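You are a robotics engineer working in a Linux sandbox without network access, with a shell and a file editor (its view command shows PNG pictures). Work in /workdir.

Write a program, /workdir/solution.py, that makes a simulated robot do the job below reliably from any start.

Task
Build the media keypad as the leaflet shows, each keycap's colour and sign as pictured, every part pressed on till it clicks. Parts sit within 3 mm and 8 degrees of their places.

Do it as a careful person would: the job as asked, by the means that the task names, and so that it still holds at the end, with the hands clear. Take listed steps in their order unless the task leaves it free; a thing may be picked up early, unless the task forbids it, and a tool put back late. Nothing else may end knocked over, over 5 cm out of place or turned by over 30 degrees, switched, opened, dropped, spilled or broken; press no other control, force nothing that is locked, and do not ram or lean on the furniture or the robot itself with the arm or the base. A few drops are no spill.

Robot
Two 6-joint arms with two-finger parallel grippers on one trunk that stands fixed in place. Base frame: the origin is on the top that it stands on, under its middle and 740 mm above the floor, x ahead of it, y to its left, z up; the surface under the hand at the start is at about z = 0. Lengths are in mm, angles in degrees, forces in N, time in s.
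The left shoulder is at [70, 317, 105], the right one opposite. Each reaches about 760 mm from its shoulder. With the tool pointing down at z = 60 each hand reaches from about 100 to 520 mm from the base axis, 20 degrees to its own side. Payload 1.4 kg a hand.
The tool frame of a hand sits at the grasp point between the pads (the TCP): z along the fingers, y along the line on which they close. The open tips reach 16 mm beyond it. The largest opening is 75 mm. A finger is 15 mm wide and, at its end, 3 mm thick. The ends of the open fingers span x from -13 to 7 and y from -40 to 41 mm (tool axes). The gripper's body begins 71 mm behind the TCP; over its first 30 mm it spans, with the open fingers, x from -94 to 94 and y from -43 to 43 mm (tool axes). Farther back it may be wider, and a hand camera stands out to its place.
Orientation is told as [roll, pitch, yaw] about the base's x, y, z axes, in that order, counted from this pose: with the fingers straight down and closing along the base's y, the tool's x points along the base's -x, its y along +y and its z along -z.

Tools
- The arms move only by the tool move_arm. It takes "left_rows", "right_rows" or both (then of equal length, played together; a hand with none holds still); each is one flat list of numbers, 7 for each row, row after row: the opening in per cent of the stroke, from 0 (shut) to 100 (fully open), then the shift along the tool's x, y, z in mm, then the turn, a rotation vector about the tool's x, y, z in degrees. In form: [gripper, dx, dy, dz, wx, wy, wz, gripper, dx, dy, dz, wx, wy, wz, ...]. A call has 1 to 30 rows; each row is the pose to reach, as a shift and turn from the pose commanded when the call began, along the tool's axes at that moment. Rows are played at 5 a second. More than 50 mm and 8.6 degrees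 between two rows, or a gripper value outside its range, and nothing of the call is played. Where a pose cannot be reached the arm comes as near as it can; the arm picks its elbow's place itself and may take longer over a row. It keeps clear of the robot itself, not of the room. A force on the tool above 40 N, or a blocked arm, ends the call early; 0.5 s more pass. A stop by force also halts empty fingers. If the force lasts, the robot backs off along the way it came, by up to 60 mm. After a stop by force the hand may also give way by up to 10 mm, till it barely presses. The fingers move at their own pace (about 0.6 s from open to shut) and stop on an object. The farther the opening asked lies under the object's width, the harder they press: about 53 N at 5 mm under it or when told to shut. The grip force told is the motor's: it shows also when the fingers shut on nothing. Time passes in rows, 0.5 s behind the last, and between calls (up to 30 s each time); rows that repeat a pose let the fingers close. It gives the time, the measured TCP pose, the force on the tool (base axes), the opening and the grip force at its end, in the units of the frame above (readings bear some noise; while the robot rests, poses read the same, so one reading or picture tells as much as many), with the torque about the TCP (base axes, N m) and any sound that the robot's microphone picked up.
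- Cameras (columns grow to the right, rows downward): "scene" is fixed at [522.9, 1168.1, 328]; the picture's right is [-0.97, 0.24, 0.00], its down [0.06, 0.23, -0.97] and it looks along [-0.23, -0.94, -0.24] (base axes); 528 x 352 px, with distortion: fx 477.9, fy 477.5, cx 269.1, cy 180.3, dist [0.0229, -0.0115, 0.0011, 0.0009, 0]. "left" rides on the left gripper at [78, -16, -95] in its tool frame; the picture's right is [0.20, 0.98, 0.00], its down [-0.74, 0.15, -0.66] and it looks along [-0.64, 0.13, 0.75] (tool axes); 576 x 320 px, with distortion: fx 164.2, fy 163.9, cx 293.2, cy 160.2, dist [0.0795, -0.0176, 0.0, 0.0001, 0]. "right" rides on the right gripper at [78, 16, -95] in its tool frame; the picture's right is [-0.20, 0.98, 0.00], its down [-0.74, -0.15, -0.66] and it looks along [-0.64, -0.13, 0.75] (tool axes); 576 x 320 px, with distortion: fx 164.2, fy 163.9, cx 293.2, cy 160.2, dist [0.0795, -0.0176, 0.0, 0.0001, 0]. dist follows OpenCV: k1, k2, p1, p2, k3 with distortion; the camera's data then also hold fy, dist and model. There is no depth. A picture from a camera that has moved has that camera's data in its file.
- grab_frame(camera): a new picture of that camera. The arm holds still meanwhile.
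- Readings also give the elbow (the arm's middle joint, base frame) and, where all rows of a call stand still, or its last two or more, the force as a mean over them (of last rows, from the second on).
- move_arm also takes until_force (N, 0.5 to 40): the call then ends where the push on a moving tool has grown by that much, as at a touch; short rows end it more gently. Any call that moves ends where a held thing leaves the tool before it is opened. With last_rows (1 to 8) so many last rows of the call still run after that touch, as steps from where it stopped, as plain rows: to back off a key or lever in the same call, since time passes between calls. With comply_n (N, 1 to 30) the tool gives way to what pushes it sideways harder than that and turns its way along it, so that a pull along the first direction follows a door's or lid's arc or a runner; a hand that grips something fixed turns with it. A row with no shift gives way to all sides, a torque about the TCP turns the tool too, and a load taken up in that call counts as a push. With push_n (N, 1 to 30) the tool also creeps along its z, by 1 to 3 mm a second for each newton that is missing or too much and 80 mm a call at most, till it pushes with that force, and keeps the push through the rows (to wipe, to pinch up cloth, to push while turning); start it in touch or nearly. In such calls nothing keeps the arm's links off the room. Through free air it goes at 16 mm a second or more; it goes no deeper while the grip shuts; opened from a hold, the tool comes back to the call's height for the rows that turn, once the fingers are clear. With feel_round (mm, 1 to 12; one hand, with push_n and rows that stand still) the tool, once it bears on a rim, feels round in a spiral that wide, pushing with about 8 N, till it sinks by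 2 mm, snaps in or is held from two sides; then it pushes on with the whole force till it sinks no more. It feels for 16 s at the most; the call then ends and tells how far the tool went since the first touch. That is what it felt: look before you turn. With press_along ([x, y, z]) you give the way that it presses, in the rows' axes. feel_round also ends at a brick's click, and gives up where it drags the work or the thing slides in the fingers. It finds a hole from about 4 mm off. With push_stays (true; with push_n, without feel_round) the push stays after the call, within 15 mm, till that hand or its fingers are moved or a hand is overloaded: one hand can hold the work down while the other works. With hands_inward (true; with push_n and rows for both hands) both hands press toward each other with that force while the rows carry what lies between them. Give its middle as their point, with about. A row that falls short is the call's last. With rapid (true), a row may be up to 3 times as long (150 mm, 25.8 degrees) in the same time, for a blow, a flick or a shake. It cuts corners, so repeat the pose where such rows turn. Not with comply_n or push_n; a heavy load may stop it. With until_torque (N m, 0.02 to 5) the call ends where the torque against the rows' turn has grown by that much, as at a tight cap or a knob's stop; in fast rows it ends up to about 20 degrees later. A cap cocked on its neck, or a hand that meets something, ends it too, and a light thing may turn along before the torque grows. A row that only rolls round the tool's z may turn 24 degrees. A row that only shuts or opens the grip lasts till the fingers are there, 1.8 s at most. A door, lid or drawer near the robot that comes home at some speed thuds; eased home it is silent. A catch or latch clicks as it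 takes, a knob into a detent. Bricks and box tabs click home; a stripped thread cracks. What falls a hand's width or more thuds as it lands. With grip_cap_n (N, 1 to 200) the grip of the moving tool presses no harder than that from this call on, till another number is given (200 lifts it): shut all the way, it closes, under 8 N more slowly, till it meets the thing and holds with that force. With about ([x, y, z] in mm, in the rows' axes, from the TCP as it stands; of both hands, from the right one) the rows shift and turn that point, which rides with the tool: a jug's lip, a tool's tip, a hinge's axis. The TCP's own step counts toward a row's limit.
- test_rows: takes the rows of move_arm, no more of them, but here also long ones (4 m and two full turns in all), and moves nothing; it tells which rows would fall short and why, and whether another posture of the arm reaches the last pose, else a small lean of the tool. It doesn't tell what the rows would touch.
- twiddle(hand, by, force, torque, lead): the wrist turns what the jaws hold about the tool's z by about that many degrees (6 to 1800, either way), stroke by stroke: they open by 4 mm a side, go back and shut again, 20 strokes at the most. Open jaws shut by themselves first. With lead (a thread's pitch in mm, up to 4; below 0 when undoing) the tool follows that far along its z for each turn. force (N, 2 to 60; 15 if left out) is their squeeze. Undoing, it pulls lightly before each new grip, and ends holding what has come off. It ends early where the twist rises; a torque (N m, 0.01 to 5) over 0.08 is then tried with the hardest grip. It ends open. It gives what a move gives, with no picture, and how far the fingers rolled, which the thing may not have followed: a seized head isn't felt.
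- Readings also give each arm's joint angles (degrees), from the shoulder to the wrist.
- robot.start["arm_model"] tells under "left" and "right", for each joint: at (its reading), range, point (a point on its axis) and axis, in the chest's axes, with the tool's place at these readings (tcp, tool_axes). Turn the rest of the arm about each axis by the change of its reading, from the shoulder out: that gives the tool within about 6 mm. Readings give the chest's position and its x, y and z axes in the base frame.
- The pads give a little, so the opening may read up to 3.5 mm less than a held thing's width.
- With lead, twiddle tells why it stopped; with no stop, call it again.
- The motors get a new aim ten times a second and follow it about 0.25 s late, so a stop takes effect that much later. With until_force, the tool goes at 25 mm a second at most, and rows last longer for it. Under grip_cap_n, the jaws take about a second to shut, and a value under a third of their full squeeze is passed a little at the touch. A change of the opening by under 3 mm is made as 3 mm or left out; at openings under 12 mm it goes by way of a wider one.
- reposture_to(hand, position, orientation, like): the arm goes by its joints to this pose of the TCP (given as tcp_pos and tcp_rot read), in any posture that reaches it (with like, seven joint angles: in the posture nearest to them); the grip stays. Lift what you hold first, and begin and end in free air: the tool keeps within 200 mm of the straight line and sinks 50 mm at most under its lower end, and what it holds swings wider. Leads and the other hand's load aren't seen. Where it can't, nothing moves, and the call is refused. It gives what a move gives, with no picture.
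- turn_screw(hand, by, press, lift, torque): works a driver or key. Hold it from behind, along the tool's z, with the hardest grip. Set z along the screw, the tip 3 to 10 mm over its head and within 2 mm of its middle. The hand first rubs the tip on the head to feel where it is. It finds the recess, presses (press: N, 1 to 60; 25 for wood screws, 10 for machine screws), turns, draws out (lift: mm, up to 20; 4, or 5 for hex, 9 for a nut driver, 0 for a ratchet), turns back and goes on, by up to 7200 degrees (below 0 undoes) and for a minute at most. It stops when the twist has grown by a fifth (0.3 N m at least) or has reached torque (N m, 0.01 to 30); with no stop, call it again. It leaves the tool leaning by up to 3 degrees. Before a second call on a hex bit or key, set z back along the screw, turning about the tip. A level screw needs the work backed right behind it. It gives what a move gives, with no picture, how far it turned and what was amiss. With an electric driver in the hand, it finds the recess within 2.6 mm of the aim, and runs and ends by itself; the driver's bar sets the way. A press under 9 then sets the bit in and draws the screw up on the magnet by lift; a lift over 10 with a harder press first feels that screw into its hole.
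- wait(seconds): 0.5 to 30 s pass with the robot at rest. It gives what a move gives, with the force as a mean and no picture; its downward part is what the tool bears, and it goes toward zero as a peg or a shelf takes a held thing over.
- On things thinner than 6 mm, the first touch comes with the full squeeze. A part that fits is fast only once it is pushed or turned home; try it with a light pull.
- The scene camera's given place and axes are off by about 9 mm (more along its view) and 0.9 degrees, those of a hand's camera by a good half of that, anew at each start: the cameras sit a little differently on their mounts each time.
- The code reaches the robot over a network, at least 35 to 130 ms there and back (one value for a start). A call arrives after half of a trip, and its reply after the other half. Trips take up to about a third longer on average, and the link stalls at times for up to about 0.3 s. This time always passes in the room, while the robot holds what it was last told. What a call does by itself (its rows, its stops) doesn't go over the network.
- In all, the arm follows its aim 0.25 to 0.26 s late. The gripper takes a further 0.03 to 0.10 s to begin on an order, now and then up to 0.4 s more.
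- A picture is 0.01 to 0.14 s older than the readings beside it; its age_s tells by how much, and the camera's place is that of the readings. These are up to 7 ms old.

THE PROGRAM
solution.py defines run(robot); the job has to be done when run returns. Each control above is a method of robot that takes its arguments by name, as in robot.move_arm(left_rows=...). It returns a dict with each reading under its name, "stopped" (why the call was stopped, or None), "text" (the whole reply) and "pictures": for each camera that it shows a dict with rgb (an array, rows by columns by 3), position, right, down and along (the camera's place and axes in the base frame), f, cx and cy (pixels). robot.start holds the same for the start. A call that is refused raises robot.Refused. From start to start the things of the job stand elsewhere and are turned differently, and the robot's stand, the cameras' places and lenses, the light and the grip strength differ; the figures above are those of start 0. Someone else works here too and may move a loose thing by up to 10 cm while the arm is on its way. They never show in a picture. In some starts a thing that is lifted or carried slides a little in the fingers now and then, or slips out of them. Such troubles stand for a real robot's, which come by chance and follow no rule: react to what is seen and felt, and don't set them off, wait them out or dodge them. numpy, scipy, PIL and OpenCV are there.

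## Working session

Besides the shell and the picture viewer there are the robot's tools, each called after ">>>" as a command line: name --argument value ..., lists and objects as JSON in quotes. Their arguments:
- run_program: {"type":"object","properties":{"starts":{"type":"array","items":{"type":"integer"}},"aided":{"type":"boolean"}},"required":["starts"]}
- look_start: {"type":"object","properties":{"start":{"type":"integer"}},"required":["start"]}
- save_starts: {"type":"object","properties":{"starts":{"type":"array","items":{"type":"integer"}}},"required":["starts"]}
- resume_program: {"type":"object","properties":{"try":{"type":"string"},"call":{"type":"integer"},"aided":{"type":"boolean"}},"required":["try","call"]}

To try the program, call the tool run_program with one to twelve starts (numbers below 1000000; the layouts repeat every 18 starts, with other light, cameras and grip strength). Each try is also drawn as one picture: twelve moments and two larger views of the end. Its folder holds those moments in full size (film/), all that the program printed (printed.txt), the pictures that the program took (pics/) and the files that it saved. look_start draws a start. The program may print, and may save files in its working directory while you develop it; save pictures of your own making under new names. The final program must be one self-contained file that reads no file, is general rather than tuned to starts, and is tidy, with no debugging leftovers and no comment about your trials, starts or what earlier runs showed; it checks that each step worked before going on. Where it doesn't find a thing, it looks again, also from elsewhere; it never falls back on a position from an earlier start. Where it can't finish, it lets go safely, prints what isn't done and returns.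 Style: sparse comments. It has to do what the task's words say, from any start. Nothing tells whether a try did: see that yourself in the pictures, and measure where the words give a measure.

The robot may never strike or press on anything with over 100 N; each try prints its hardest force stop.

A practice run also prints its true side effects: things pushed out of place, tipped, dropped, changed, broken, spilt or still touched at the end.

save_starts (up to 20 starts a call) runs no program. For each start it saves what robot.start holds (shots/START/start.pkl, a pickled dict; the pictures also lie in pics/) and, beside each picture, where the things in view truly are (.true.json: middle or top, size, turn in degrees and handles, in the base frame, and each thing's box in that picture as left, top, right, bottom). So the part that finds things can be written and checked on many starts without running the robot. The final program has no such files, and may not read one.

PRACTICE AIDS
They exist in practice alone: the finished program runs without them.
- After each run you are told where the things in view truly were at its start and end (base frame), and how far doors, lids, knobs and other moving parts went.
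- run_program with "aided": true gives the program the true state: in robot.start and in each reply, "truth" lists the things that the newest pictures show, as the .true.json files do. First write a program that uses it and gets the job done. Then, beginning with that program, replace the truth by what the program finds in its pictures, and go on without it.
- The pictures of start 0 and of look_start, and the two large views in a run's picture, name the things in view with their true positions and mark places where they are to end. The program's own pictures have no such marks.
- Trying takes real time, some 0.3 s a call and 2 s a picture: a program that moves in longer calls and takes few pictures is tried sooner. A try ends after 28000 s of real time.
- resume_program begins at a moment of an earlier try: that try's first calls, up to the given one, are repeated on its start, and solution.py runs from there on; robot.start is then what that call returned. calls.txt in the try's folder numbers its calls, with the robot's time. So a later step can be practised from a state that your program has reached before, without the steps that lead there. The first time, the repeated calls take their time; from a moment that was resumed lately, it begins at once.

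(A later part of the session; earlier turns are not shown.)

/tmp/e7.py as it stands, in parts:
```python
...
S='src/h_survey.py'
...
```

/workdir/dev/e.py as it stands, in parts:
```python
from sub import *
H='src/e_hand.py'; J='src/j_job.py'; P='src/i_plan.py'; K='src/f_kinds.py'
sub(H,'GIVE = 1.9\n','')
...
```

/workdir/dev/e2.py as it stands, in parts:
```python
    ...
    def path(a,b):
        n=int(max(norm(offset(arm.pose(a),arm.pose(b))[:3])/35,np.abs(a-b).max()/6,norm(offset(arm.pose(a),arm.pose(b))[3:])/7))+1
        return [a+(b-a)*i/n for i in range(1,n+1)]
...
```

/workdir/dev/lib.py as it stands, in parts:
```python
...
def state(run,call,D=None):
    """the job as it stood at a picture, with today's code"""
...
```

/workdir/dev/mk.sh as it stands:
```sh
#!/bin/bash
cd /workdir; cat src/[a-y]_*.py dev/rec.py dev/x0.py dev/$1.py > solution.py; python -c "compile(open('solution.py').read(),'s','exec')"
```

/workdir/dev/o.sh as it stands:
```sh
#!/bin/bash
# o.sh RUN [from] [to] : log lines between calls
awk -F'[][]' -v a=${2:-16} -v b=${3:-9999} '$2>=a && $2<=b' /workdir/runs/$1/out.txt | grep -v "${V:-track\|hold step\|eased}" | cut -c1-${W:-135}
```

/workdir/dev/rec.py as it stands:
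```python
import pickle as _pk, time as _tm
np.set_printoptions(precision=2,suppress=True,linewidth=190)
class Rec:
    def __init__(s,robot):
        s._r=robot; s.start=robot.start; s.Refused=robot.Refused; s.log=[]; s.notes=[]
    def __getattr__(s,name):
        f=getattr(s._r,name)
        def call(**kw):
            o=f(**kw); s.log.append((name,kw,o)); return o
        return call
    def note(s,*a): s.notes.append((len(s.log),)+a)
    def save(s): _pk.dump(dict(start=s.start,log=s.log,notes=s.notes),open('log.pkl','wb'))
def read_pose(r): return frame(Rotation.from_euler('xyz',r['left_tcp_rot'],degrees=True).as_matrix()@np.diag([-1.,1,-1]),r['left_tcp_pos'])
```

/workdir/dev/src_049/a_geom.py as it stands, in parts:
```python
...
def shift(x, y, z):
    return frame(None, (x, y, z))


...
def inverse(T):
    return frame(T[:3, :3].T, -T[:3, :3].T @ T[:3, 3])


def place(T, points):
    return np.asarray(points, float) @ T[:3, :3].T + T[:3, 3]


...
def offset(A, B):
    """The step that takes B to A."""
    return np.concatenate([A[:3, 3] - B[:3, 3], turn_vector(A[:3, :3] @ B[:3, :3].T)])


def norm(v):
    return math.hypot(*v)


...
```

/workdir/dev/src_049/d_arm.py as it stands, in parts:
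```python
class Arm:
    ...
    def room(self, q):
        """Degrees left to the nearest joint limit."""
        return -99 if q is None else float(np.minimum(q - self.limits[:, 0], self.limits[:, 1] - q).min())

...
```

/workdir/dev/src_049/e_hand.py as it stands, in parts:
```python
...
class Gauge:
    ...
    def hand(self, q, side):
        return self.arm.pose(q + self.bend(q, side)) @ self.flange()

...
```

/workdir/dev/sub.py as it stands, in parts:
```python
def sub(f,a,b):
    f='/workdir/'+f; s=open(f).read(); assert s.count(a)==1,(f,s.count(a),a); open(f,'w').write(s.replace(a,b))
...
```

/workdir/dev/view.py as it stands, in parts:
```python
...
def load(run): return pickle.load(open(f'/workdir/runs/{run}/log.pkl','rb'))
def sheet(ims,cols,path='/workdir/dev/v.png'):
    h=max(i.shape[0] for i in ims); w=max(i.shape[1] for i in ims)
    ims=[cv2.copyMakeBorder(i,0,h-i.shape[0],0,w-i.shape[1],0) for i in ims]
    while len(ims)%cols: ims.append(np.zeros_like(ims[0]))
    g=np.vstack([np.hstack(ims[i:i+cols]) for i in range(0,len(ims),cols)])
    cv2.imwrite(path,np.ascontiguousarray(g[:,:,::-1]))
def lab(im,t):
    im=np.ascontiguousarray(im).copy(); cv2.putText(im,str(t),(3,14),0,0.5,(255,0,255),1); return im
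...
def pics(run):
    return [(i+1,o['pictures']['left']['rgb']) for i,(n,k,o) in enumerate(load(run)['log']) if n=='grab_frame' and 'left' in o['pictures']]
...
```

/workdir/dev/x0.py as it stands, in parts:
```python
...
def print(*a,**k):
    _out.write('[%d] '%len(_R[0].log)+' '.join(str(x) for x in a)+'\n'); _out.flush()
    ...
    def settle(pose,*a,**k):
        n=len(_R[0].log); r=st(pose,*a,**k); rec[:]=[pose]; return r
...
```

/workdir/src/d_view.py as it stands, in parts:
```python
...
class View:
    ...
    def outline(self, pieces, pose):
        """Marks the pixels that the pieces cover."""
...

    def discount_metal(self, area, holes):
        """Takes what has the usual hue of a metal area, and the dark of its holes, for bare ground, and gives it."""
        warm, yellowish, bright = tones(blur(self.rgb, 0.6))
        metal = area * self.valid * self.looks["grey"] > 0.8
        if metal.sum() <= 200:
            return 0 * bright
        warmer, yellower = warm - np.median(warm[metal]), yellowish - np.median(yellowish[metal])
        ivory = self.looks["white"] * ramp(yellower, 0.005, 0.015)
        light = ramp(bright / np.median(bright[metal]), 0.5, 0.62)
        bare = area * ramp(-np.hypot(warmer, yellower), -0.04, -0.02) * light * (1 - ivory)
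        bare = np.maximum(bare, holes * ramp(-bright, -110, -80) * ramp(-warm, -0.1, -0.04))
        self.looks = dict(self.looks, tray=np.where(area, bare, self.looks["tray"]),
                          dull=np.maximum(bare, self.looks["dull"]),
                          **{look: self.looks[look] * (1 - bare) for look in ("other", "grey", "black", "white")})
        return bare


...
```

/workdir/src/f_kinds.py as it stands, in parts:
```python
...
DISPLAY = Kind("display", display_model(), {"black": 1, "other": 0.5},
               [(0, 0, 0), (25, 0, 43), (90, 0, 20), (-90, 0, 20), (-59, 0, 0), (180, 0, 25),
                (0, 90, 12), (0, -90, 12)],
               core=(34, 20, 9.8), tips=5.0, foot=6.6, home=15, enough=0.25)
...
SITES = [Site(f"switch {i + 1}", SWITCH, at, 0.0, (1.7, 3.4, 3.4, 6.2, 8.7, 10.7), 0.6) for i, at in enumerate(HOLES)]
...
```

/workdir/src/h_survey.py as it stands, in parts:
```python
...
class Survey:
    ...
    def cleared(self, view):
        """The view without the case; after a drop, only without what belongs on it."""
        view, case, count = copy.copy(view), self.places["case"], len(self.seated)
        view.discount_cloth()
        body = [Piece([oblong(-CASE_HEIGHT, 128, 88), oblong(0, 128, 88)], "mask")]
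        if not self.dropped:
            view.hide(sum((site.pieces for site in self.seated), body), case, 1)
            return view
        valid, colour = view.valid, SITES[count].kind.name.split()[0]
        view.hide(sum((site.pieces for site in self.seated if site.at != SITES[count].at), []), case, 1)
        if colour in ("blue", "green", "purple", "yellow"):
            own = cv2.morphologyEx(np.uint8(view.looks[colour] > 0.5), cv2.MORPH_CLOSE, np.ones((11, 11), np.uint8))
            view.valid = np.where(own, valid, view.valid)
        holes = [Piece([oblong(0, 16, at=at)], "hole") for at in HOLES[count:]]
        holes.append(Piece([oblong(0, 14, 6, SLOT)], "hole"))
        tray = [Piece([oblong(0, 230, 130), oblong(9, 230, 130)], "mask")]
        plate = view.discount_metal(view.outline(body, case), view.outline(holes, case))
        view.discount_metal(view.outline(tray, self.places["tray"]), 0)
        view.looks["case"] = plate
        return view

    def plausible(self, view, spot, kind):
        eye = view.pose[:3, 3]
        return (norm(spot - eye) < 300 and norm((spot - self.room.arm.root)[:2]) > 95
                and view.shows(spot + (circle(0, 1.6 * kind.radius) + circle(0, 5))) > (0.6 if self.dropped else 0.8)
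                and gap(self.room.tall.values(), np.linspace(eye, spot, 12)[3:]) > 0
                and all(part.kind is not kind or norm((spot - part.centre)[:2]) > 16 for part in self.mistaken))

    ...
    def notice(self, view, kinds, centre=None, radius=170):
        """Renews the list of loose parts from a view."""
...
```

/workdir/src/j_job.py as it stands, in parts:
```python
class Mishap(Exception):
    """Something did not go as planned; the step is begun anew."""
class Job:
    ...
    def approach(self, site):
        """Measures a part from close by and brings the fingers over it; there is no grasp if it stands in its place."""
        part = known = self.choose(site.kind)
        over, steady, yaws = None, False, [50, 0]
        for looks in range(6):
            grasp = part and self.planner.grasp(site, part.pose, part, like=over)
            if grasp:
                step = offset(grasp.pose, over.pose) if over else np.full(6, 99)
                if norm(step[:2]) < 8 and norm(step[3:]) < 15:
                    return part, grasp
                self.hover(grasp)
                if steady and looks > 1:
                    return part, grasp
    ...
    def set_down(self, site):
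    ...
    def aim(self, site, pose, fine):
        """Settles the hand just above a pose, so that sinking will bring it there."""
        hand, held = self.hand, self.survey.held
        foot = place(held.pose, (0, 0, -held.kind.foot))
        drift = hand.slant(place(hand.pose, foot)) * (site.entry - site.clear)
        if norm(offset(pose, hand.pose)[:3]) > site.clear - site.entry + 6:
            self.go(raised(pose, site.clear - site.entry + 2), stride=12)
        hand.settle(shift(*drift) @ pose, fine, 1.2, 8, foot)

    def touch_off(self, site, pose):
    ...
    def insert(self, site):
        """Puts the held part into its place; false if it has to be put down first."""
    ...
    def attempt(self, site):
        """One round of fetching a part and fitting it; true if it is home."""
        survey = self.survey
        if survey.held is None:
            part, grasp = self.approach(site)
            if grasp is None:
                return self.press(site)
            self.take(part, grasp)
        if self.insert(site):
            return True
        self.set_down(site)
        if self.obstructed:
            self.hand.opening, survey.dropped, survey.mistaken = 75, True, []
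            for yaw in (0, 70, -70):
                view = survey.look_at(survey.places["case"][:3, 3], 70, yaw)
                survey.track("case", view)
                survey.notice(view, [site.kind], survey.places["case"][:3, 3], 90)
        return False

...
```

View /workdir/dev/v.png

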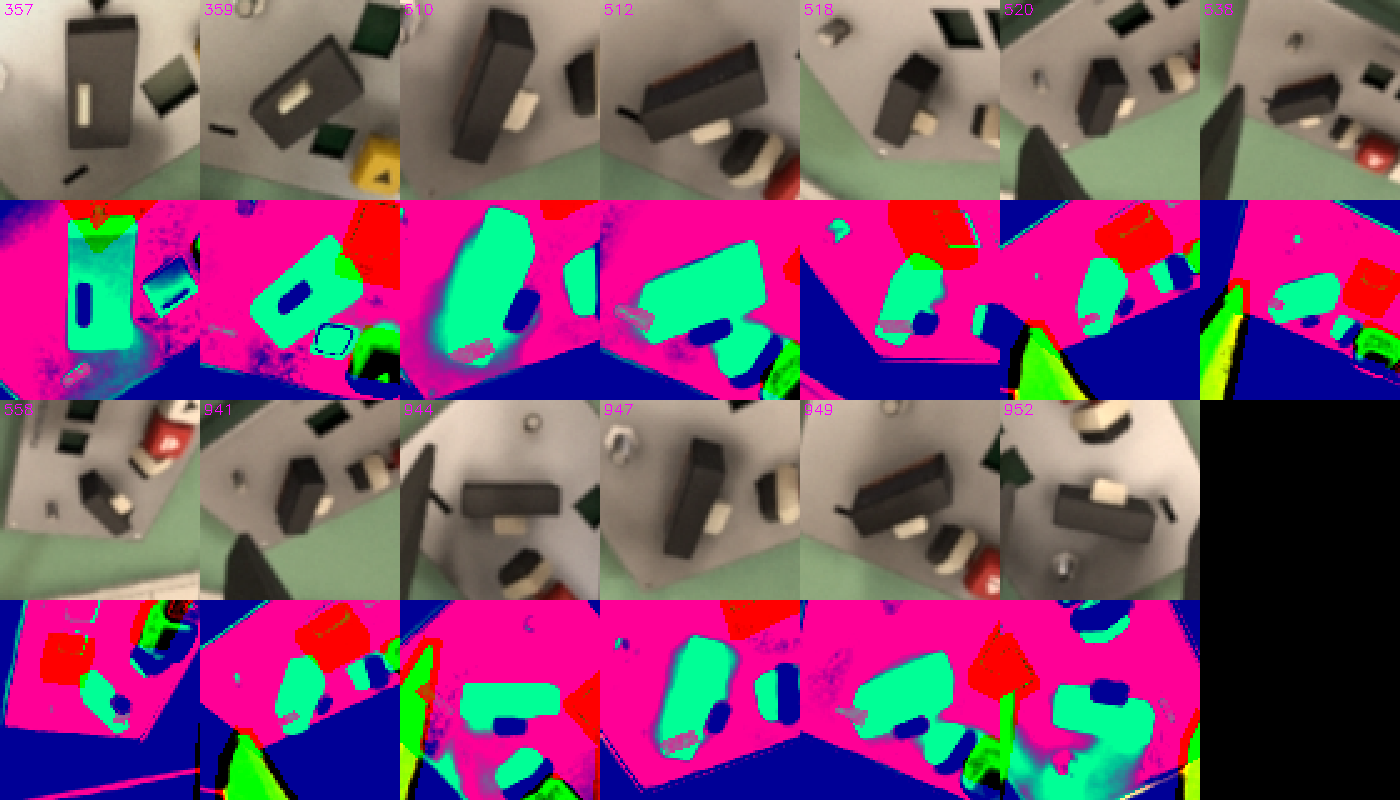

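```bash
cd /workdir; sed -n 95,276p src/e_hand.py; grep -h "unsettled part" runs/04[24]_*/out.txt runs/038_*/out.txt | head -40; grep -c "settled part" runs/04[24]_*/out.txt | awk -F: '{s+=$2} END {print s}'
```

```text
    def __init__(self, robot):
        self.robot, self.arm = robot, Arm(robot.start)
        self.gauge = Gauge(self.arm)
        self.q, self.lag, self.side, self.opening = self.arm.rest, np.zeros(6), np.zeros(6), 75.0
        self.snapped, self.barred, self.squeeze = False, [], FULL_GRIP
        self.note(robot.start, self.q)
        view = View(robot.start["pictures"]["left"])
        self.lens, self.balance, self.mount = view.lens, None, None
        self.drawn_mount = inverse(self.arm.pose(self.q)) @ view.pose

    def note(self, reply, aim):
        R = Rotation.from_euler("xyz", reply["left_tcp_rot"], degrees=True).as_matrix() @ np.diag([-1.0, 1, -1])
        self.reply, self.width = reply, reply["left_width"]
        self.force = np.array(reply.get("left_mean force") or reply["left_force"])
        self.blocked = self.force[2] > 2.2
        heard = str(reply.get("heard"))
        self.snapped = (self.snapped or "snap" in heard or "click" in heard) and "pop" not in heard
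        self.follow(frame(R, reply["left_tcp_pos"]), np.array(reply["left_joint angles"])[Arm.JOINTS], aim)

    def follow(self, tool, rough, aim):
        q = self.arm.solve(tool, rough)
        q = rough if q is None or np.abs(q - rough).max() > 1 else q
        self.side = np.clip(self.side + (q - self.q) / 0.15, -1, 1)
        trail = np.where(np.abs(q - self.q) > 0.15, np.sign(q - self.q), aim - q)
        self.q, self.lag = q, np.clip(trail, -PLAY, PLAY)

    @property
    def pose(self):
        return self.gauge.hand(self.q, self.side)

    @property
    def give(self):
        """How far the arm yields to each newton that presses on the hand from below."""
        return 0.036 * float(np.square(self.arm.rates(self.q)[1][2]).sum())

    def joints(self, pose, near=None):
        """The readings at which the hand is at that pose, or None."""
        q = self.arm.solve(pose @ inverse(self.gauge.flange()), near)
        return None if q is None else q - self.gauge.bend(q, 0)

    def rows(self, poses):
        steps = [inverse(poses[0]) @ pose for pose in poses[1:]]
        return [float(v) for step in steps for v in (self.opening / 0.75, *step[:3, 3], *turn_vector(step))]

    def clears(self, pose):
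        """Asks the robot whether the arm keeps off its own body at a pose near the shoulder."""
        inward = (self.arm.root - pose[:3, 3]) * (1, 1, 0)
        if norm(inward) > 230:
            return True
        q = self.joints(shift(*unit(inward) * 3) @ raised(pose, -5))
        if q is None or any(np.abs(q - other).max() < 2.5 for other in self.barred):
            return False
        rows = self.rows([self.arm.pose(between) for between in np.linspace(self.q + self.lag, q, 5)])
        if "no clear posture" in self.robot.test_rows(left_rows=rows)["text"]:
            self.barred.append(q)
            return False
        return True

    def send(self, aims, sunk=None, **options):
        """Commands joint angles; a hand that bears on something has its command sunk into it, which is taken back."""
        sunk = self.blocked * min(self.force[2], 6) * self.give if sunk is None else sunk
        aims = aims + aims[-1:] * int(np.clip(4 + (STRAIGHT - aims[-1][2]) / 6, 0, 4))
        poses = [raised(self.arm.pose(self.q + self.lag), -sunk)]
        options["grip_cap_n"] = FULL_GRIP if "push_n" in options else self.squeeze
        for first in range(0, len(aims), 24):
            poses = poses[-1:]
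            for aim in aims[first:first + 24]:
                step = offset(self.arm.pose(aim), poses[-1])
                count = int(max(norm(step[:3]) / 47, norm(step[3:]) / 8)) + 1
                poses += [nudge(poses[-1], step * (i + 1) / count) for i in range(count)]
            try:
                self.note(self.robot.move_arm(left_rows=self.rows(poses), **options), aim)
            except self.robot.Refused:
                return False
            if self.reply["stopped"]:
                return False
        return True

    def aims(self, stations, stride):
        """Commands that lead through these joint angles, leading each joint by its play."""
        aims, last = [self.q + self.lag], self.q - self.gauge.state[12:18] * self.side
        for q in stations:
            way = np.where(np.abs(q - last) > 0.04, np.sign(q - last), 0)
            lead = way * (PLAY + self.gauge.state[12:18])
            still = np.clip(aims[-1], last - 1.5 * PLAY, last + 1.5 * PLAY)
            start, aim = np.where(way, last + lead, still), np.where(way, q + lead, still)
            steps = [self.arm.rates(between)[1] @ (aim - start) for between in np.linspace(start, aim, 3)]
            rows = [max(norm(step[:3]) / stride, norm(step[3:]) / 6.5) for step in steps]
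            rows.append(np.abs(aim - start)[1:4].max() / (2.5 if min(start[2], aim[2]) < STRAIGHT else 6))
            count = int(max(rows)) + 1
            aims += list(np.linspace(start, aim, count + 1)[1:])
            last = np.where(way, q, last)
        return aims[1:]

    def go(self, poses, stride=30, rest=0, **options):
        stations = [self.joints(pose) for pose in poses]
        if any(self.arm.room(q) < 0 for q in stations):
            return False
        aims = self.aims(stations, stride)
        return self.send(aims + aims[-1:] * rest, **options)

    def creep(self, pose, point, weights):
        """The small step of the fewest joints that brings a point of the hand there; the others rest mid-play."""
        now, slack = self.pose, self.gauge.state[12:18]
        J = self.arm.rates(self.q + self.gauge.bend(self.q, self.side), place(now, point))[1] * weights[:, None]
        error = offset(pose @ shift(*point), now @ shift(*point)) * weights
        options = []
        for used in itertools.product((0, 1), repeat=6):
            A = J * used
            step = np.linalg.solve(A.T @ A + 0.05 * np.eye(6), A.T @ error)
            lead = (np.sign(step) * (PLAY + slack) - slack * self.side) * used
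            risk = np.linalg.norm(J, axis=0) * (0.2 * np.abs(lead - self.lag) + 0.03) * used
            options.append((norm(A @ step - error) ** 2 + norm(risk) ** 2 + 9 * (not any(used)), step + lead))
        return self.q + min(options, key=lambda option: option[0])[1]

    def settle(self, pose, sideways=0.6, upright=1.0, tries=6, point=(2, 0, 16)):
        """Creeps up on a pose until a point of the hand is where it belongs."""
        weights = np.array([1, 1, min(sideways / upright, 2), 0.4, 0.4, 0.4])
        for _ in range(tries):
            error = offset(pose @ shift(*point), self.pose @ shift(*point))
            if norm(error[:2]) < sideways and abs(error[2]) < upright and norm(error[3:]) < 2.2:
                return True
            if not (self.go([pose], stride=8) if norm(error) > 8 else self.send([self.creep(pose, point, weights)])):
                break
        return False

    def slant(self, point):
        """How a point moves for each millimetre that the shoulder alone lowers it."""
        rate = self.arm.rates(self.q, point)[1][:3, 1]
        return rate / -rate[2]

    def sink(self, depth, rolls=(0, 0)):
        """Lowers the hand by the shoulder alone, which keeps the other joints' play out of it; then rolls it."""
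        lag = self.lag * self.blocked
        lag[1] = max(lag[1], PLAY[1])
        turned = np.eye(6)[1] * depth / -self.arm.rates(self.q)[1][2, 1]
        aims = list(np.linspace(self.q + lag, self.q + lag + turned, int(depth / 3) + 2)[1:])
        return self.send(aims + [aims[-1] + np.eye(6)[5] * roll for roll in rolls], 0)

    def wiggle(self, force, roll):
        """Rolls to and fro while bearing down, so that a part slides down a chamfer."""
        return self.sink(max(force - self.force[2], 0) * self.give, (roll, roll, -roll, -roll) * 3 + (0, 0, 0))

    def ease(self):
        """Takes back a push without moving."""
        for _ in range(4):
            if self.force[2] > 3:
                self.stay(3, min(0.8 * self.give * self.force[2], 40))

    def stay(self, rows, sunk=0, **options):
        return self.send([self.q + self.lag] * rows, sunk, **options)

    def grip(self, opening):
        """Moves the fingers with the joints mid-play, or their shudder would shift the arm."""
        self.opening = opening
        self.send([self.q] * (3 if opening else 5), 0)

    def look(self):
        if self.q[2] < STRAIGHT:
            self.stay(2)  # A nearly straight arm is slow to come to rest.
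        view = View(self.robot.grab_frame(camera="left")["pictures"]["left"], self.lens, self.balance)
        self.follow(view.pose @ inverse(self.drawn_mount), self.q, self.q + self.lag)
        view.q, view.side, self.balance = self.q, self.side, view.balance
        if self.mount is None:
            self.find_fingers(view)
        self.locate(view).hide(finger_pieces(self.width, more=1.0), view.hand)
        return view

    def locate(self, view):
        view.hand = self.gauge.hand(view.q, view.side)
        view.pose = view.hand @ self.mount
        return view

    def find_fingers(self, view):
        """Measures where the camera sits on the hand."""
        view.pose = self.drawn_mount
        fit = Fit(Model(finger_pieces(self.width)), [view], np.eye(4), (5, 0.1), ((8, 8), (4, 8), (2, 6), (1, 8)))
        # The pads meet things a little beyond the fingers' visible ends.
        self.mount = shift(0.8, 0, -1.2) @ inverse(fit.pose) @ self.drawn_mount


[92]      unsettled part [-0.7 -0.7 8.7] t0 F-0
[306]      unsettled part [-0.6 -0.2 8.5] t0 F-0
[560]      unsettled part [-0.2 1.5 11.7] t1 F1
[734]      unsettled part [0.3 -0.0 14.5] t1 F-0
[235]      unsettled part [-0.6 -0.6 8.5] t1 F0
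[295]      unsettled part [-1.3 -0.6 9.0] t0 F-0
[108]      unsettled part [0.3 -8.8 8.4] t2 F-0
[314]      unsettled part [-0.5 1.8 9.5] t0 F0
[564]      unsettled part [1.7 2.0 11.2] t1 F1
[656]      unsettled part [1.0 0.6 9.8] t1 F1
[260]      unsettled part [-0.6 0.1 8.8] t1 F0
[642]      unsettled part [0.3 0.8 9.6] t0 F-0
360
```

```bash
cd /workdir; V=eased W=200 bash dev/o.sh 050_start305 28 47; cat > dev/t104.py <<'E'
from lib import *
run=sys.argv[1]; D=V.load(run); ims=[]
for c in map(int,sys.argv[2:]):
    J,v=state(run,c,D); S=J.survey; S.dropped=True
    ca=S.places['case'][:3,3]
    ps=S.notice(v,[SITES[len(S.seated)].kind],ca,90); print(c,[(place(inverse(S.places['case']),p.centre),round(p.merit,2)) for p in ps])
    ims.append(V.lab(cv2.resize(v.rgb.clip(0,255).astype(np.uint8)[::-1,::-1],None,fx=1.3,fy=1.3),c))
V.sheet(ims,2)
E
python - <<'E'
import sys; sys.path.insert(0,'/workdir/dev')
import view as V
print([c for c,_ in V.pics('050_start305') if 30<c<80])
E
```

```text
[33]   grip err [-0.3 0.3 0.3] dz -0.2
[35]    hold step [-0.2 0.3 0.0] [-0.0 0.1 0.2] at [6.1 0.4 16.0] w 14.6 sure True
[36] DROP in row 15 of 18
[37] switch 1: it slipped out; trying again
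[39]    track case [0.6 -0.2 0.5 -0.0] c 0.05
[39]   examine None key sw[384 362 23] y-86 t30;
[41]    track case [-0.0 -0.2 0.4 0.1] c 0.05
[41]   examine [382.4 360.4 25.2] y8 t28 m0.50 fl(16.8, False) lean1 moved 18.8 key sw[384 362 23] y-86 t30;
[44]    track case [0.3 0.8 -0.9 0.0] c 0.04
[44]   examine None key sw[384 362 23] y-86 t30;
[47] found holder [527 500 -136]
[47] switch 1: it is not where it was; trying again
[35, 39, 41, 44, 47, 51, 61, 65, 78]
```

```bash
cd /workdir; python - <<'E'
import sys; sys.path.insert(0,'dev')
from sub import sub
sub('src/d_view.py','def discount_metal(self, area, holes):','def discount_metal(self, area, holes, darkest):')
sub('src/d_view.py','np.median(bright[metal]), 0.5, 0.62)','np.median(bright[metal]), darkest, darkest + 0.12)')
sub('src/h_survey.py','''        plate = view.discount_metal(view.outline(body, case), view.outline(holes, case))
        view.discount_metal(view.outline(tray, self.places["tray"]), 0)
''','''        darkest = 0.5 if SITES[count].kind is DISPLAY else 0.33
        plate = view.discount_metal(view.outline(body, case), view.outline(holes, case), darkest)
        view.discount_metal(view.outline(tray, self.places["tray"]), 0, darkest)
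''')
sub('src/h_survey.py','''norm((spot - self.room.arm.root)[:2]) > 95''','''norm((spot - self.room.arm.root)[:2]) > (130 if kind is DISPLAY else 95)''')
E
python dev/t104.py 050_start305 39 41 44 65
```

```text
39 [(array([-42.13,  25.56,   1.78]), np.float64(0.58))]
41 [(array([-44.53,  22.52,   1.47]), np.float64(0.7))]
44 []
65 [(array([-46.4 ,  19.44,   1.96]), np.float64(0.51))]
```

View /workdir/dev/v.png

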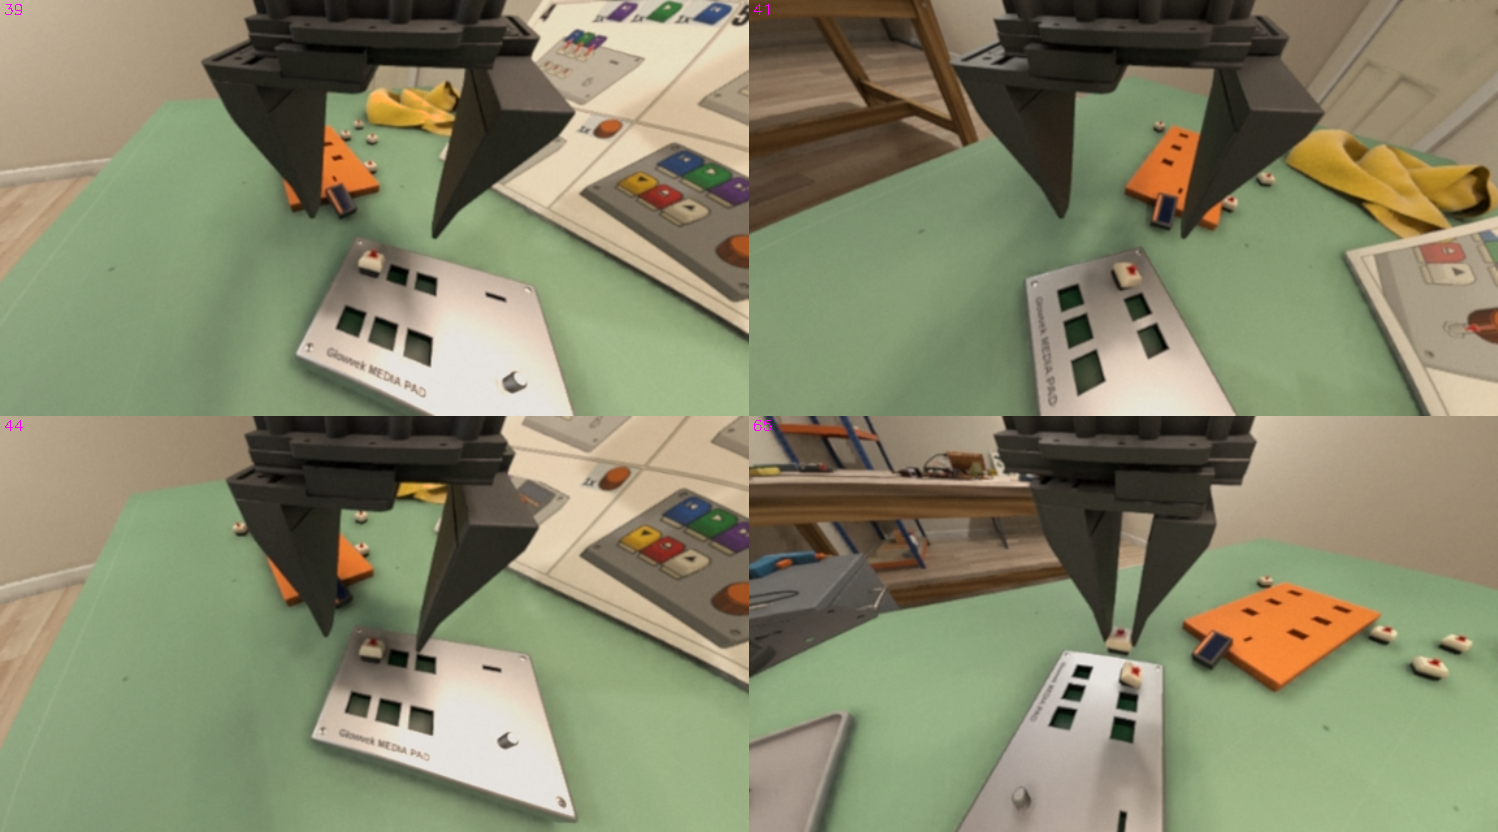

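```bash
cd /workdir; python - <<'E'
import sys; sys.path.insert(0,'dev')
from sub import sub
f='src/j_job.py'
sub(f,'''        hand.settle(shift(*drift) @ pose, fine, 1.2, 8, foot)
''','''        pose = shift(*drift) @ pose
        if hand.settle(pose, fine, 1.2, 4, foot):
            return
        self.obstructed = norm(offset(pose @ shift(*foot), hand.pose @ shift(*foot))[:2]) > 3.2
        if self.obstructed:
            raise Mishap("something on the case is in the way")
        hand.settle(pose, fine, 1.2, 4, foot)
''')
sub(f,'''        if self.insert(site):
            return True
        self.set_down(site)
        if self.obstructed:
            self.hand.opening, survey.dropped, survey.mistaken = 75, True, []
''','''        if not self.obstructed and self.insert(site):
            return True
        self.set_down(site)
        if self.obstructed:
            self.hand.opening, self.obstructed, survey.dropped, survey.mistaken = 75, False, True, []
''')
sub(f,'''        over, steady, yaws = None, False, [50, 0]
        for looks in range(6):''','''        over, steady, yaws = None, False, [-50] * self.survey.dropped + [50, 0]
        for looks in range(4 + len(yaws)):''')
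E
cat dev/x0.py | head -90
```

```text
_out=open('out.txt','w'); _t0=_tm.process_time(); _R=[None]
def print(*a,**k):
    _out.write('[%d] '%len(_R[0].log)+' '.join(str(x) for x in a)+'\n'); _out.flush()
def show(fit,k=3,i=0):
    p=fit.patches[i]; m,w,dr,_,_=p.compare(fit.pose)
    im=np.hstack([p.rgb,dr*(0.3+0.7*w[...,None]),128+2*m*w[...,None]]).clip(0,255).astype(np.uint8)
    return cv2.resize(im[::-1,::-1],None,fx=k,fy=k,interpolation=cv2.INTER_NEAREST)
def keep(tag,fit): _R[0].note('fit',tag,show(fit,1))
def after(cls,name):
    def deco(f):
        old=getattr(cls,name)
        def new(s,*a,**k):
            r=old(s,*a,**k); f(s,r,*a,**k); return r
        setattr(cls,name,new)
    return deco
def A(v,n=1): return '['+' '.join('%.*f'%(n,x) for x in v)+']'
def tell(near,r=35):
    for n,k,o in _R[0].log[::-1]:
        if n=='grab_frame':
            return ' '.join('%s%s y%d t%d;'%(t['name'][:6],A(t['centre'],0),t['yaw'],t['tilt']) for t in o.get('truth',[]) if norm(np.array(t['centre'][:2])-near[:2])<r and t['name'] not in('keypad case','switch holder','keycap tray'))
_fit=Survey.fit
def fit(s,*a,**k): s.tracked=_fit(s,*a,**k); return s.tracked
Survey.fit=fit
@after(Gauge,'agreed')
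def _(s,r,views): print('agreed',r[1],'of',len(views),[A([x.cost*100 for x in v],0) for v in views[-1:]])
@after(Survey,'begin')
def _(s,r): print('survey',{n:A([*p[:2,3],heading(p[:3,0])],0) for n,p in s.places.items()},[(p.kind.name[:3],A(p.centre[:2],0),round(float(p.merit),1)) for p in s.room.parts],'cpu %d'%(_tm.process_time()-_t0))
@after(Survey,'find')
def _(s,r,name): print('found',name,A([*s.places[name][:2,3],heading(s.places[name][:3,0])],0))
_track=Survey.track
def track(s,name,view,*a):
    old=s.places[name]; r=_track(s,name,view,*a)
    print('   track',name,(A(offset(s.places[name],old)[[0,1,2,5]])+' c %.2f'%(s.tracked.cost/s.tracked.area)) if r else 'FAILED')
    return r
Survey.track=track
@after(Job,'examine')
def _(s,p,view,kind,near):
    print('  examine',p and '%s y%d t%d m%.2f fl%s lean%d moved %.1f'%(A(p.centre),heading(p.pose[:3,0]),angle(p.pose[:3,2],Z),p.merit,p.floor,p.leans,norm(p.centre-near)),tell(near,25))
@after(Job,'approach')
def _(s,r,site): g=r[1]; print('  stands in place') if g is None else print('  grasp c%.1f p%d sk%d o%.0f cov%d drop %s'%(g.cost,g.pitch,g.skew,g.opening,g.cover(),g.drop and round(g.drop,1)),'r%d'%norm((g.pose[:3,3]-s.room.arm.root)[:2]))
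@after(Job,'feel')
def _(s,r,*a):
    if not s.survey.held or norm((s.hand.pose-s.survey.places['case'])[:2,3])>60: print('  feel',r and round(r,1),'F%.0f'%s.hand.force[2])
_mh=Job.measure_hold
def mh(s,view,*a):
    h=s.survey.held; old=h.pose; _mh(s,view,*a); d=offset(h.pose,old); print('   hold step',A(d[:3]),A(d[3:]),'at',A(h.pose[:3,3]),'w %.1f'%s.hand.width,'sure',h.sure)
Job.measure_hold=mh
@after(Held,'reread')
def _(s,r,v):
    if r: print('  SIGN TURNED',A(s.votes))
_to=Job.touch_off
def to(s,*a):
    old=s.survey.held.pose; r=_to(s,*a); print('  touch off',r,A(offset(s.survey.held.pose,old)[:3])); return r
Job.touch_off=to
after(Job,'offer')(lambda s,r,*a: print('  offer %.1f'%r,'snap' if s.hand.snapped else ''))
after(Job,'tug')(lambda s,r,*a: print('  TUG',r))
after(Job,'press')(lambda s,r,*a: print('  press',r,'snap' if s.hand.snapped else ''))
@after(Planner,'put_down')
def _(s,r,site,held): print('  put down at',A(r[1][:2,3],0),'tilt hand %d part %d'%(angle(r[0][:3,2],-Z),angle((r[0]@held.pose)[:3,2],Z)))
_send=Hand.send
def send(s,*a,**k):
    r=_send(s,*a,**k); rp=s.reply
    if rp.get('stopped') or rp.get('heard'): print('   !!',rp.get('stopped'),rp.get('heard'),'F',A(s.force),'w',s.width)
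    if k.get('push_n'): where(s,'push %s'%k['push_n'])
    return r
def where(s,tag):
    J=_R[0].job; site=SITES[min(len(J.survey.seated),len(SITES)-1)]
    if 'case' in J.survey.places:
        T=inverse(J.survey.places['case']@site.pose)@s.pose; h=J.survey.held
        if norm(T[:2,3])<15: print('    ',tag,('part '+A(place(T@h.pose,(0,0,-h.kind.foot))+Z*h.kind.foot)+' t%.0f'%angle((T@h.pose)[:3,2],Z)) if h else 'tip '+A(place(T,(1.85,0,16.8))-Z*site.kind.high[2]),'F%.0f'%s.force[2])
Hand.send=send
after(Hand,'settle')(lambda s,r,*a: where(s,'settled' if r else 'unsettled'))
after(Hand,'sink')(lambda s,r,*a: where(s,'wiggled' if len(a)>1 else 'sink'))
after(Hand,'ease')(lambda s,r,*a: where(s,'eased'))
_mount=Job.mount
def mount(s,site): print('==',site.name,'t %.0f cpu %d'%(s.hand.reply.get('time',0),_tm.process_time()-_t0)); _mount(s,site)
Job.mount=mount
def run(robot):
    robot=_R[0]=Rec(robot)
    try:
        robot.job=Job(robot); work(robot.job)
    except BaseException:
        import traceback; print(traceback.format_exc()[-900:] if len(robot.log)<=LIMIT else 'LIMIT')
    robot.save()
_look=Survey.look
def look(s):
    h=s.hand; bal=h.balance; v=_look(s)
    _R[0].note('state',dict(gauge=(h.gauge.state.copy(),h.gauge.spread.copy(),dict(h.gauge.marks)),mount=h.mount,q=h.q,side=h.side,width=h.width,balance=bal,
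        seated=[x.name for x in s.seated],places=dict(s.places),parts=[(p.kind.name,p.pose) for p in s.room.parts],held=s.held and (s.held.kind.name,s.held.pose)))
    return v
```

```bash
cd /workdir; bash dev/mk.sh f8; awk 'length>120' src/*
```

```text
(no output)
```

>>> run_program --starts '[309,310,311,312,313,314]' --aided true

```text
start 309: the program ran to its end; ended at 1152 s after 608 calls; force stops 0; side effects: kp switch3 on the floor; picture: runs/051_start309/film.png
truly, at the start (base frame, mm): keypad case middle [367.0, 286.0, 14.0], turned 161.0 degrees; key switch middle [589.0, 421.0, 8.0], turned 160.0 degrees; key switch middle [645.0, 431.0, 8.0], turned 26.0 degrees; key switch middle [604.0, 486.0, 8.0], turned 38.0 degrees; key switch middle [411.0, 482.0, 8.0], turned 132.0 degrees; key switch middle [458.0, 525.0, 8.0], turned 112.0 degrees; key switch middle [462.0, 468.0, 14.0], turned -135.0 degrees; blue keycap middle [126.0, 191.0, 9.0], turned -130.0 degrees; green keycap middle [193.0, 198.0, 9.0], turned -130.0 degrees; purple keycap middle [95.0, 154.0, 9.0], turned -130.0 degrees; yellow keycap middle [132.0, 124.0, 9.0], turned -130.0 degrees; red keycap middle [156.0, 228.0, 9.0], turned -130.0 degrees; white keycap middle [163.0, 161.0, 9.0], turned -130.0 degrees; display module middle [533.0, 529.0, 14.0], turned 32.0 degrees; copper knob middle [82.0, 100.0, 12.0], turned -130.0 degrees; switch holder middle [495.0, 467.0, 6.0], turned -135.0 degrees
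truly, at the end (base frame, mm): keypad case middle [368.0, 286.0, 14.0], turned 161.0 degrees; key switch middle [383.0, 260.0, 19.0], turned -109.0 degrees; key switch middle [645.0, 431.0, 8.0], turned 26.0 degrees; key switch middle [604.0, 486.0, 8.0], turned 38.0 degrees; key switch middle [431.0, 370.0, 8.0], turned -51.0 degrees; blue keycap middle [125.0, 191.0, 9.0], turned -130.0 degrees; green keycap middle [383.0, 260.0, 28.0], turned 161.0 degrees; purple keycap middle [95.0, 154.0, 9.0], turned -130.0 degrees; yellow keycap middle [131.0, 123.0, 9.0], turned -130.0 degrees; red keycap middle [156.0, 228.0, 9.0], turned -130.0 degrees; white keycap middle [401.0, 254.0, 28.0], turned 161.0 degrees; display module middle [325.0, 279.0, 20.0], turned 160.0 degrees; copper knob middle [338.0, 317.0, 25.0], turned -117.0 degrees; keypad leaflet middle [488.0, 116.0, 133.0], turned -136.0 degrees; switch holder middle [499.0, 469.0, 6.0], turned -135.0 degrees; keycap tray middle [128.0, 157.0, 5.0], turned -130.0 degrees

start 310: the program ran to its end; ended at 1297 s after 629 calls; force stops 0; side effects: none; picture: runs/051_start310/film.png
truly, at the start (base frame, mm): keypad case middle [433.0, 318.0, 14.0], turned -57.0 degrees; key switch middle [658.0, 478.0, 8.0], turned -139.0 degrees; key switch middle [640.0, 510.0, 8.0], turned -58.0 degrees; key switch middle [609.0, 444.0, 8.0], turned -111.0 degrees; key switch middle [564.0, 588.0, 14.0], turned -134.0 degrees; key switch middle [482.0, 390.0, 8.0], turned 12.0 degrees; key switch middle [548.0, 425.0, 8.0], turned -75.0 degrees; blue keycap middle [211.0, 234.0, 9.0], turned -129.0 degrees; green keycap middle [278.0, 241.0, 9.0], turned -129.0 degrees; purple keycap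 middle [181.0, 197.0, 9.0], turned -129.0 degrees; yellow keycap middle [218.0, 166.0, 9.0], turned -129.0 degrees; red keycap middle [241.0, 271.0, 9.0], turned -129.0 degrees; white keycap middle [248.0, 203.0, 9.0], turned -129.0 degrees; display module middle [429.0, 501.0, 10.0], turned -72.0 degrees; copper knob middle [167.0, 143.0, 12.0], turned -129.0 degrees; keycap tray middle [214.0, 200.0, 5.0], turned -129.0 degrees
truly, at the end (base frame, mm): keypad case middle [433.0, 318.0, 14.0], turned -57.0 degrees; key switch middle [658.0, 478.0, 8.0], turned -139.0 degrees; key switch middle [640.0, 510.0, 8.0], turned -58.0 degrees; key switch middle [436.0, 348.0, 19.0], turned -147.0 degrees; key switch middle [564.0, 588.0, 14.0], turned -134.0 degrees; key switch middle [426.0, 364.0, 19.0], turned 123.0 degrees; key switch middle [377.0, 404.0, 8.0], turned -94.0 degrees; green keycap middle [436.0, 348.0, 28.0], turned -58.0 degrees; red keycap middle [241.0, 271.0, 9.0], turned -129.0 degrees; white keycap middle [426.0, 364.0, 28.0], turned -57.0 degrees; display module middle [471.0, 297.0, 20.0], turned -58.0 degrees; copper knob middle [437.0, 276.0, 25.0], turned -52.0 degrees; keypad leaflet middle [552.0, 135.0, 133.0], turned -137.0 degrees; keycap tray middle [215.0, 200.0, 5.0], turned -129.0 degrees; switch holder middle [530.0, 519.0, 6.0], turned -134.0 degrees; yellow polishing cloth middle [801.0, 415.0, 18.0], its own corners [[839.0, 348.0, 1.0], [909.0, 397.0, 7.0], [726.0, 459.0, 1.0], [706.0, 333.0, 1.0]], 29% lying open

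start 311: the program ran to its end; ended at 1197 s after 624 calls; force stops 0; side effects: none; picture: runs/051_start311/film.png
truly, at the start (base frame, mm): keypad case middle [298.0, 308.0, 14.0], turned 125.0 degrees; key switch middle [593.0, 388.0, 8.0], turned -156.0 degrees; key switch middle [541.0, 404.0, 8.0], turned 54.0 degrees; key switch middle [607.0, 448.0, 8.0], turned -172.0 degrees; key switch middle [547.0, 574.0, 14.0], turned -123.0 degrees; key switch middle [432.0, 497.0, 8.0], turned 142.0 degrees; key switch middle [480.0, 537.0, 8.0], turned -132.0 degrees; blue keycap middle [160.0, 191.0, 9.0], turned -130.0 degrees; green keycap middle [228.0, 197.0, 9.0], turned -130.0 degrees; purple keycap middle [129.0, 155.0, 9.0], turned -130.0 degrees; yellow keycap middle [165.0, 124.0, 9.0], turned -130.0 degrees; red keycap middle [191.0, 228.0, 9.0], turned -130.0 degrees; white keycap middle [197.0, 160.0, 9.0], turned -130.0 degrees; display module middle [430.0, 373.0, 6.0], turned 166.0 degrees; copper knob middle [115.0, 101.0, 12.0], turned -130.0 degrees; keypad leaflet middle [490.0, 58.0, 133.0], turned -124.0 degrees
truly, at the end (base frame, mm): keypad case middle [298.0, 308.0, 14.0], turned 125.0 degrees; key switch middle [295.0, 278.0, 19.0], turned 35.0 degrees; key switch middle [545.0, 405.0, 8.0], turned 55.0 degrees; key switch middle [607.0, 448.0, 8.0], turned -172.0 degrees; key switch middle [547.0, 574.0, 14.0], turned -123.0 degrees; key switch middle [430.0, 460.0, 8.0], turned 147.0 degrees; key switch middle [306.0, 262.0, 19.0], turned 126.0 degrees; blue keycap middle [295.0, 278.0, 28.0], turned 125.0 degrees; white keycap middle [306.0, 262.0, 28.0], turned 124.0 degrees; display module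 middle [260.0, 327.0, 20.0], turned 125.0 degrees; copper knob middle [292.0, 350.0, 25.0], turned 173.0 degrees; keycap tray middle [162.0, 158.0, 5.0], turned -130.0 degrees; switch holder middle [527.0, 499.0, 6.0], turned -123.0 degrees; keypad leaflet middle [490.0, 58.0, 133.0], turned -124.0 degrees

start 312: the program ran to its end; ended at 1175 s after 529 calls; force stops 0; side effects: none; picture: runs/051_start312/film.png
truly, at the start (base frame, mm): keypad case middle [329.0, 291.0, 14.0], turned 2.0 degrees; key switch middle [567.0, 394.0, 8.0], turned 135.0 degrees; key switch middle [612.0, 485.0, 8.0], turned -89.0 degrees; key switch middle [557.0, 431.0, 8.0], turned -12.0 degrees; key switch middle [394.0, 401.0, 8.0], turned -92.0 degrees; key switch middle [445.0, 515.0, 8.0], turned -132.0 degrees; key switch middle [462.0, 468.0, 14.0], turned -135.0 degrees; blue keycap middle [153.0, 188.0, 9.0], turned -145.0 degrees; green keycap middle [220.0, 176.0, 9.0], turned -145.0 degrees; purple keycap middle [114.0, 160.0, 9.0], turned -145.0 degrees; yellow keycap middle [141.0, 121.0, 9.0], turned -145.0 degrees; red keycap middle [192.0, 216.0, 9.0], turned -145.0 degrees; white keycap middle [181.0, 149.0, 9.0], turned -145.0 degrees; display module middle [510.0, 589.0, 10.0], turned 55.0 degrees; copper knob middle [87.0, 112.0, 12.0], turned -145.0 degrees; keypad leaflet middle [458.0, 34.0, 133.0], turned -142.0 degrees
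truly, at the end (base frame, mm): keypad case middle [329.0, 290.0, 14.0], turned 2.0 degrees; key switch middle [567.0, 394.0, 8.0], turned 135.0 degrees; key switch middle [612.0, 485.0, 8.0], turned -89.0 degrees; key switch middle [558.0, 431.0, 8.0], turned -12.0 degrees; key switch middle [286.0, 307.0, 19.0], turned -177.0 degrees; key switch middle [305.0, 308.0, 19.0], turned 92.0 degrees; key switch middle [396.0, 373.0, 8.0], turned -111.0 degrees; blue keycap middle [153.0, 188.0, 9.0], turned -145.0 degrees; purple keycap middle [305.0, 308.0, 28.0], turned 3.0 degrees; yellow keycap middle [142.0, 121.0, 9.0], turned -145.0 degrees; white keycap middle [286.0, 307.0, 28.0], turned 2.0 degrees; display module middle [366.0, 312.0, 20.0], turned 3.0 degrees; copper knob middle [368.0, 272.0, 25.0], turned -36.0 degrees; keypad leaflet middle [458.0, 34.0, 133.0], turned -142.0 degrees; switch holder middle [495.0, 467.0, 6.0], turned -135.0 degrees; keycap tray middle [147.0, 154.0, 5.0], turned -145.0 degrees

start 313: the program ran to its end; ended at 1268 s after 594 calls; force stops 0; side effects: none; picture: runs/051_start313/film.png
truly, at the start (base frame, mm): keypad case middle [315.0, 311.0, 14.0], turned 165.0 degrees; key switch middle [569.0, 380.0, 8.0], turned 13.0 degrees; key switch middle [524.0, 406.0, 8.0], turned -82.0 degrees; key switch middle [589.0, 439.0, 8.0], turned 79.0 degrees; key switch middle [530.0, 536.0, 14.0], turned -135.0 degrees; key switch middle [558.0, 572.0, 8.0], turned 30.0 degrees; key switch middle [516.0, 594.0, 8.0], turned 93.0 degrees; blue keycap middle [175.0, 174.0, 9.0], turned -147.0 degrees; green keycap middle [241.0, 159.0, 9.0], turned -147.0 degrees; purple keycap middle [135.0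, 147.0, 9.0], turned -147.0 degrees; yellow keycap middle [161.0, 107.0, 9.0], turned -147.0 degrees; red keycap middle [215.0, 200.0, 9.0], turned -147.0 degrees; white keycap middle [201.0, 133.0, 9.0], turned -147.0 degrees; display module middle [381.0, 437.0, 10.0], turned 178.0 degrees; copper knob middle [106.0, 100.0, 12.0], turned -147.0 degrees; switch holder middle [495.0, 467.0, 6.0], turned -135.0 degrees
truly, at the end (base frame, mm): keypad case middle [315.0, 311.0, 14.0], turned 165.0 degrees; key switch middle [569.0, 380.0, 8.0], turned 13.0 degrees; key switch middle [600.0, 295.0, 8.0], turned 94.0 degrees; key switch middle [333.0, 287.0, 19.0], turned -15.0 degrees; key switch middle [558.0, 572.0, 8.0], turned 30.0 degrees; key switch middle [354.0, 392.0, 7.0], turned 139.0 degrees; blue keycap middle [175.0, 173.0, 9.0], turned -147.0 degrees; green keycap middle [241.0, 159.0, 9.0], turned -147.0 degrees; purple keycap middle [333.0, 287.0, 28.0], turned 165.0 degrees; yellow keycap middle [161.0, 107.0, 9.0], turned -147.0 degrees; red keycap middle [216.0, 200.0, 9.0], turned -148.0 degrees; white keycap middle [351.0, 282.0, 28.0], turned 165.0 degrees; display module middle [273.0, 302.0, 20.0], turned 166.0 degrees; copper knob middle [284.0, 340.0, 25.0], turned -12.0 degrees; keycap tray middle [168.0, 140.0, 5.0], turned -147.0 degrees; switch holder middle [495.0, 465.0, 6.0], turned -136.0 degrees

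start 314: the program ran to its end; ended at 1172 s after 570 calls; force stops 0; side effects: none; picture: runs/051_start314/film.png
truly, at the start (base frame, mm): keypad case middle [388.0, 270.0, 14.0], turned 147.0 degrees; key switch middle [595.0, 526.0, 8.0], turned -141.0 degrees; key switch middle [613.0, 434.0, 8.0], turned 72.0 degrees; key switch middle [522.0, 399.0, 8.0], turned -20.0 degrees; key switch middle [549.0, 568.0, 9.0], turned -45.0 degrees; key switch middle [496.0, 502.0, 14.0], turned -135.0 degrees; key switch middle [470.0, 537.0, 8.0], turned -70.0 degrees; blue keycap middle [168.0, 172.0, 9.0], turned -138.0 degrees; green keycap middle [236.0, 168.0, 9.0], turned -138.0 degrees; purple keycap middle [132.0, 140.0, 9.0], turned -138.0 degrees; yellow keycap middle [164.0, 104.0, 9.0], turned -138.0 degrees; red keycap middle [204.0, 204.0, 9.0], turned -138.0 degrees; white keycap middle [200.0, 136.0, 9.0], turned -138.0 degrees; display module middle [487.0, 359.0, 6.0], turned 72.0 degrees; copper knob middle [111.0, 89.0, 12.0], turned -138.0 degrees; keypad leaflet middle [484.0, 58.0, 133.0], turned -140.0 degrees
truly, at the end (base frame, mm): keypad case middle [388.0, 271.0, 14.0], turned 147.0 degrees; key switch middle [595.0, 526.0, 8.0], turned -141.0 degrees; key switch middle [613.0, 434.0, 8.0], turned 72.0 degrees; key switch middle [511.0, 358.0, 8.0], turned 149.0 degrees; key switch middle [397.0, 242.0, 19.0], turned -123.0 degrees; key switch middle [555.0, 259.0, 8.0], turned -62.0 degrees; blue keycap middle [397.0, 242.0, 28.0], turned 147.0 degrees; green keycap middle [236.0, 168.0, 9.0], turned -139.0 degrees; purple keycap middle [132.0, 140.0, 9.0], turned -138.0 degrees; yellow keycap middle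 [164.0, 104.0, 9.0], turned -138.0 degrees; red keycap middle [204.0, 204.0, 9.0], turned -138.0 degrees; white keycap middle [413.0, 232.0, 28.0], turned 147.0 degrees; display module middle [345.0, 274.0, 19.0], turned 146.0 degrees; copper knob middle [367.0, 308.0, 25.0], turned -112.0 degrees; switch holder middle [494.0, 467.0, 6.0], turned -135.0 degrees; keypad leaflet middle [484.0, 58.0, 133.0], turned -140.0 degrees
```

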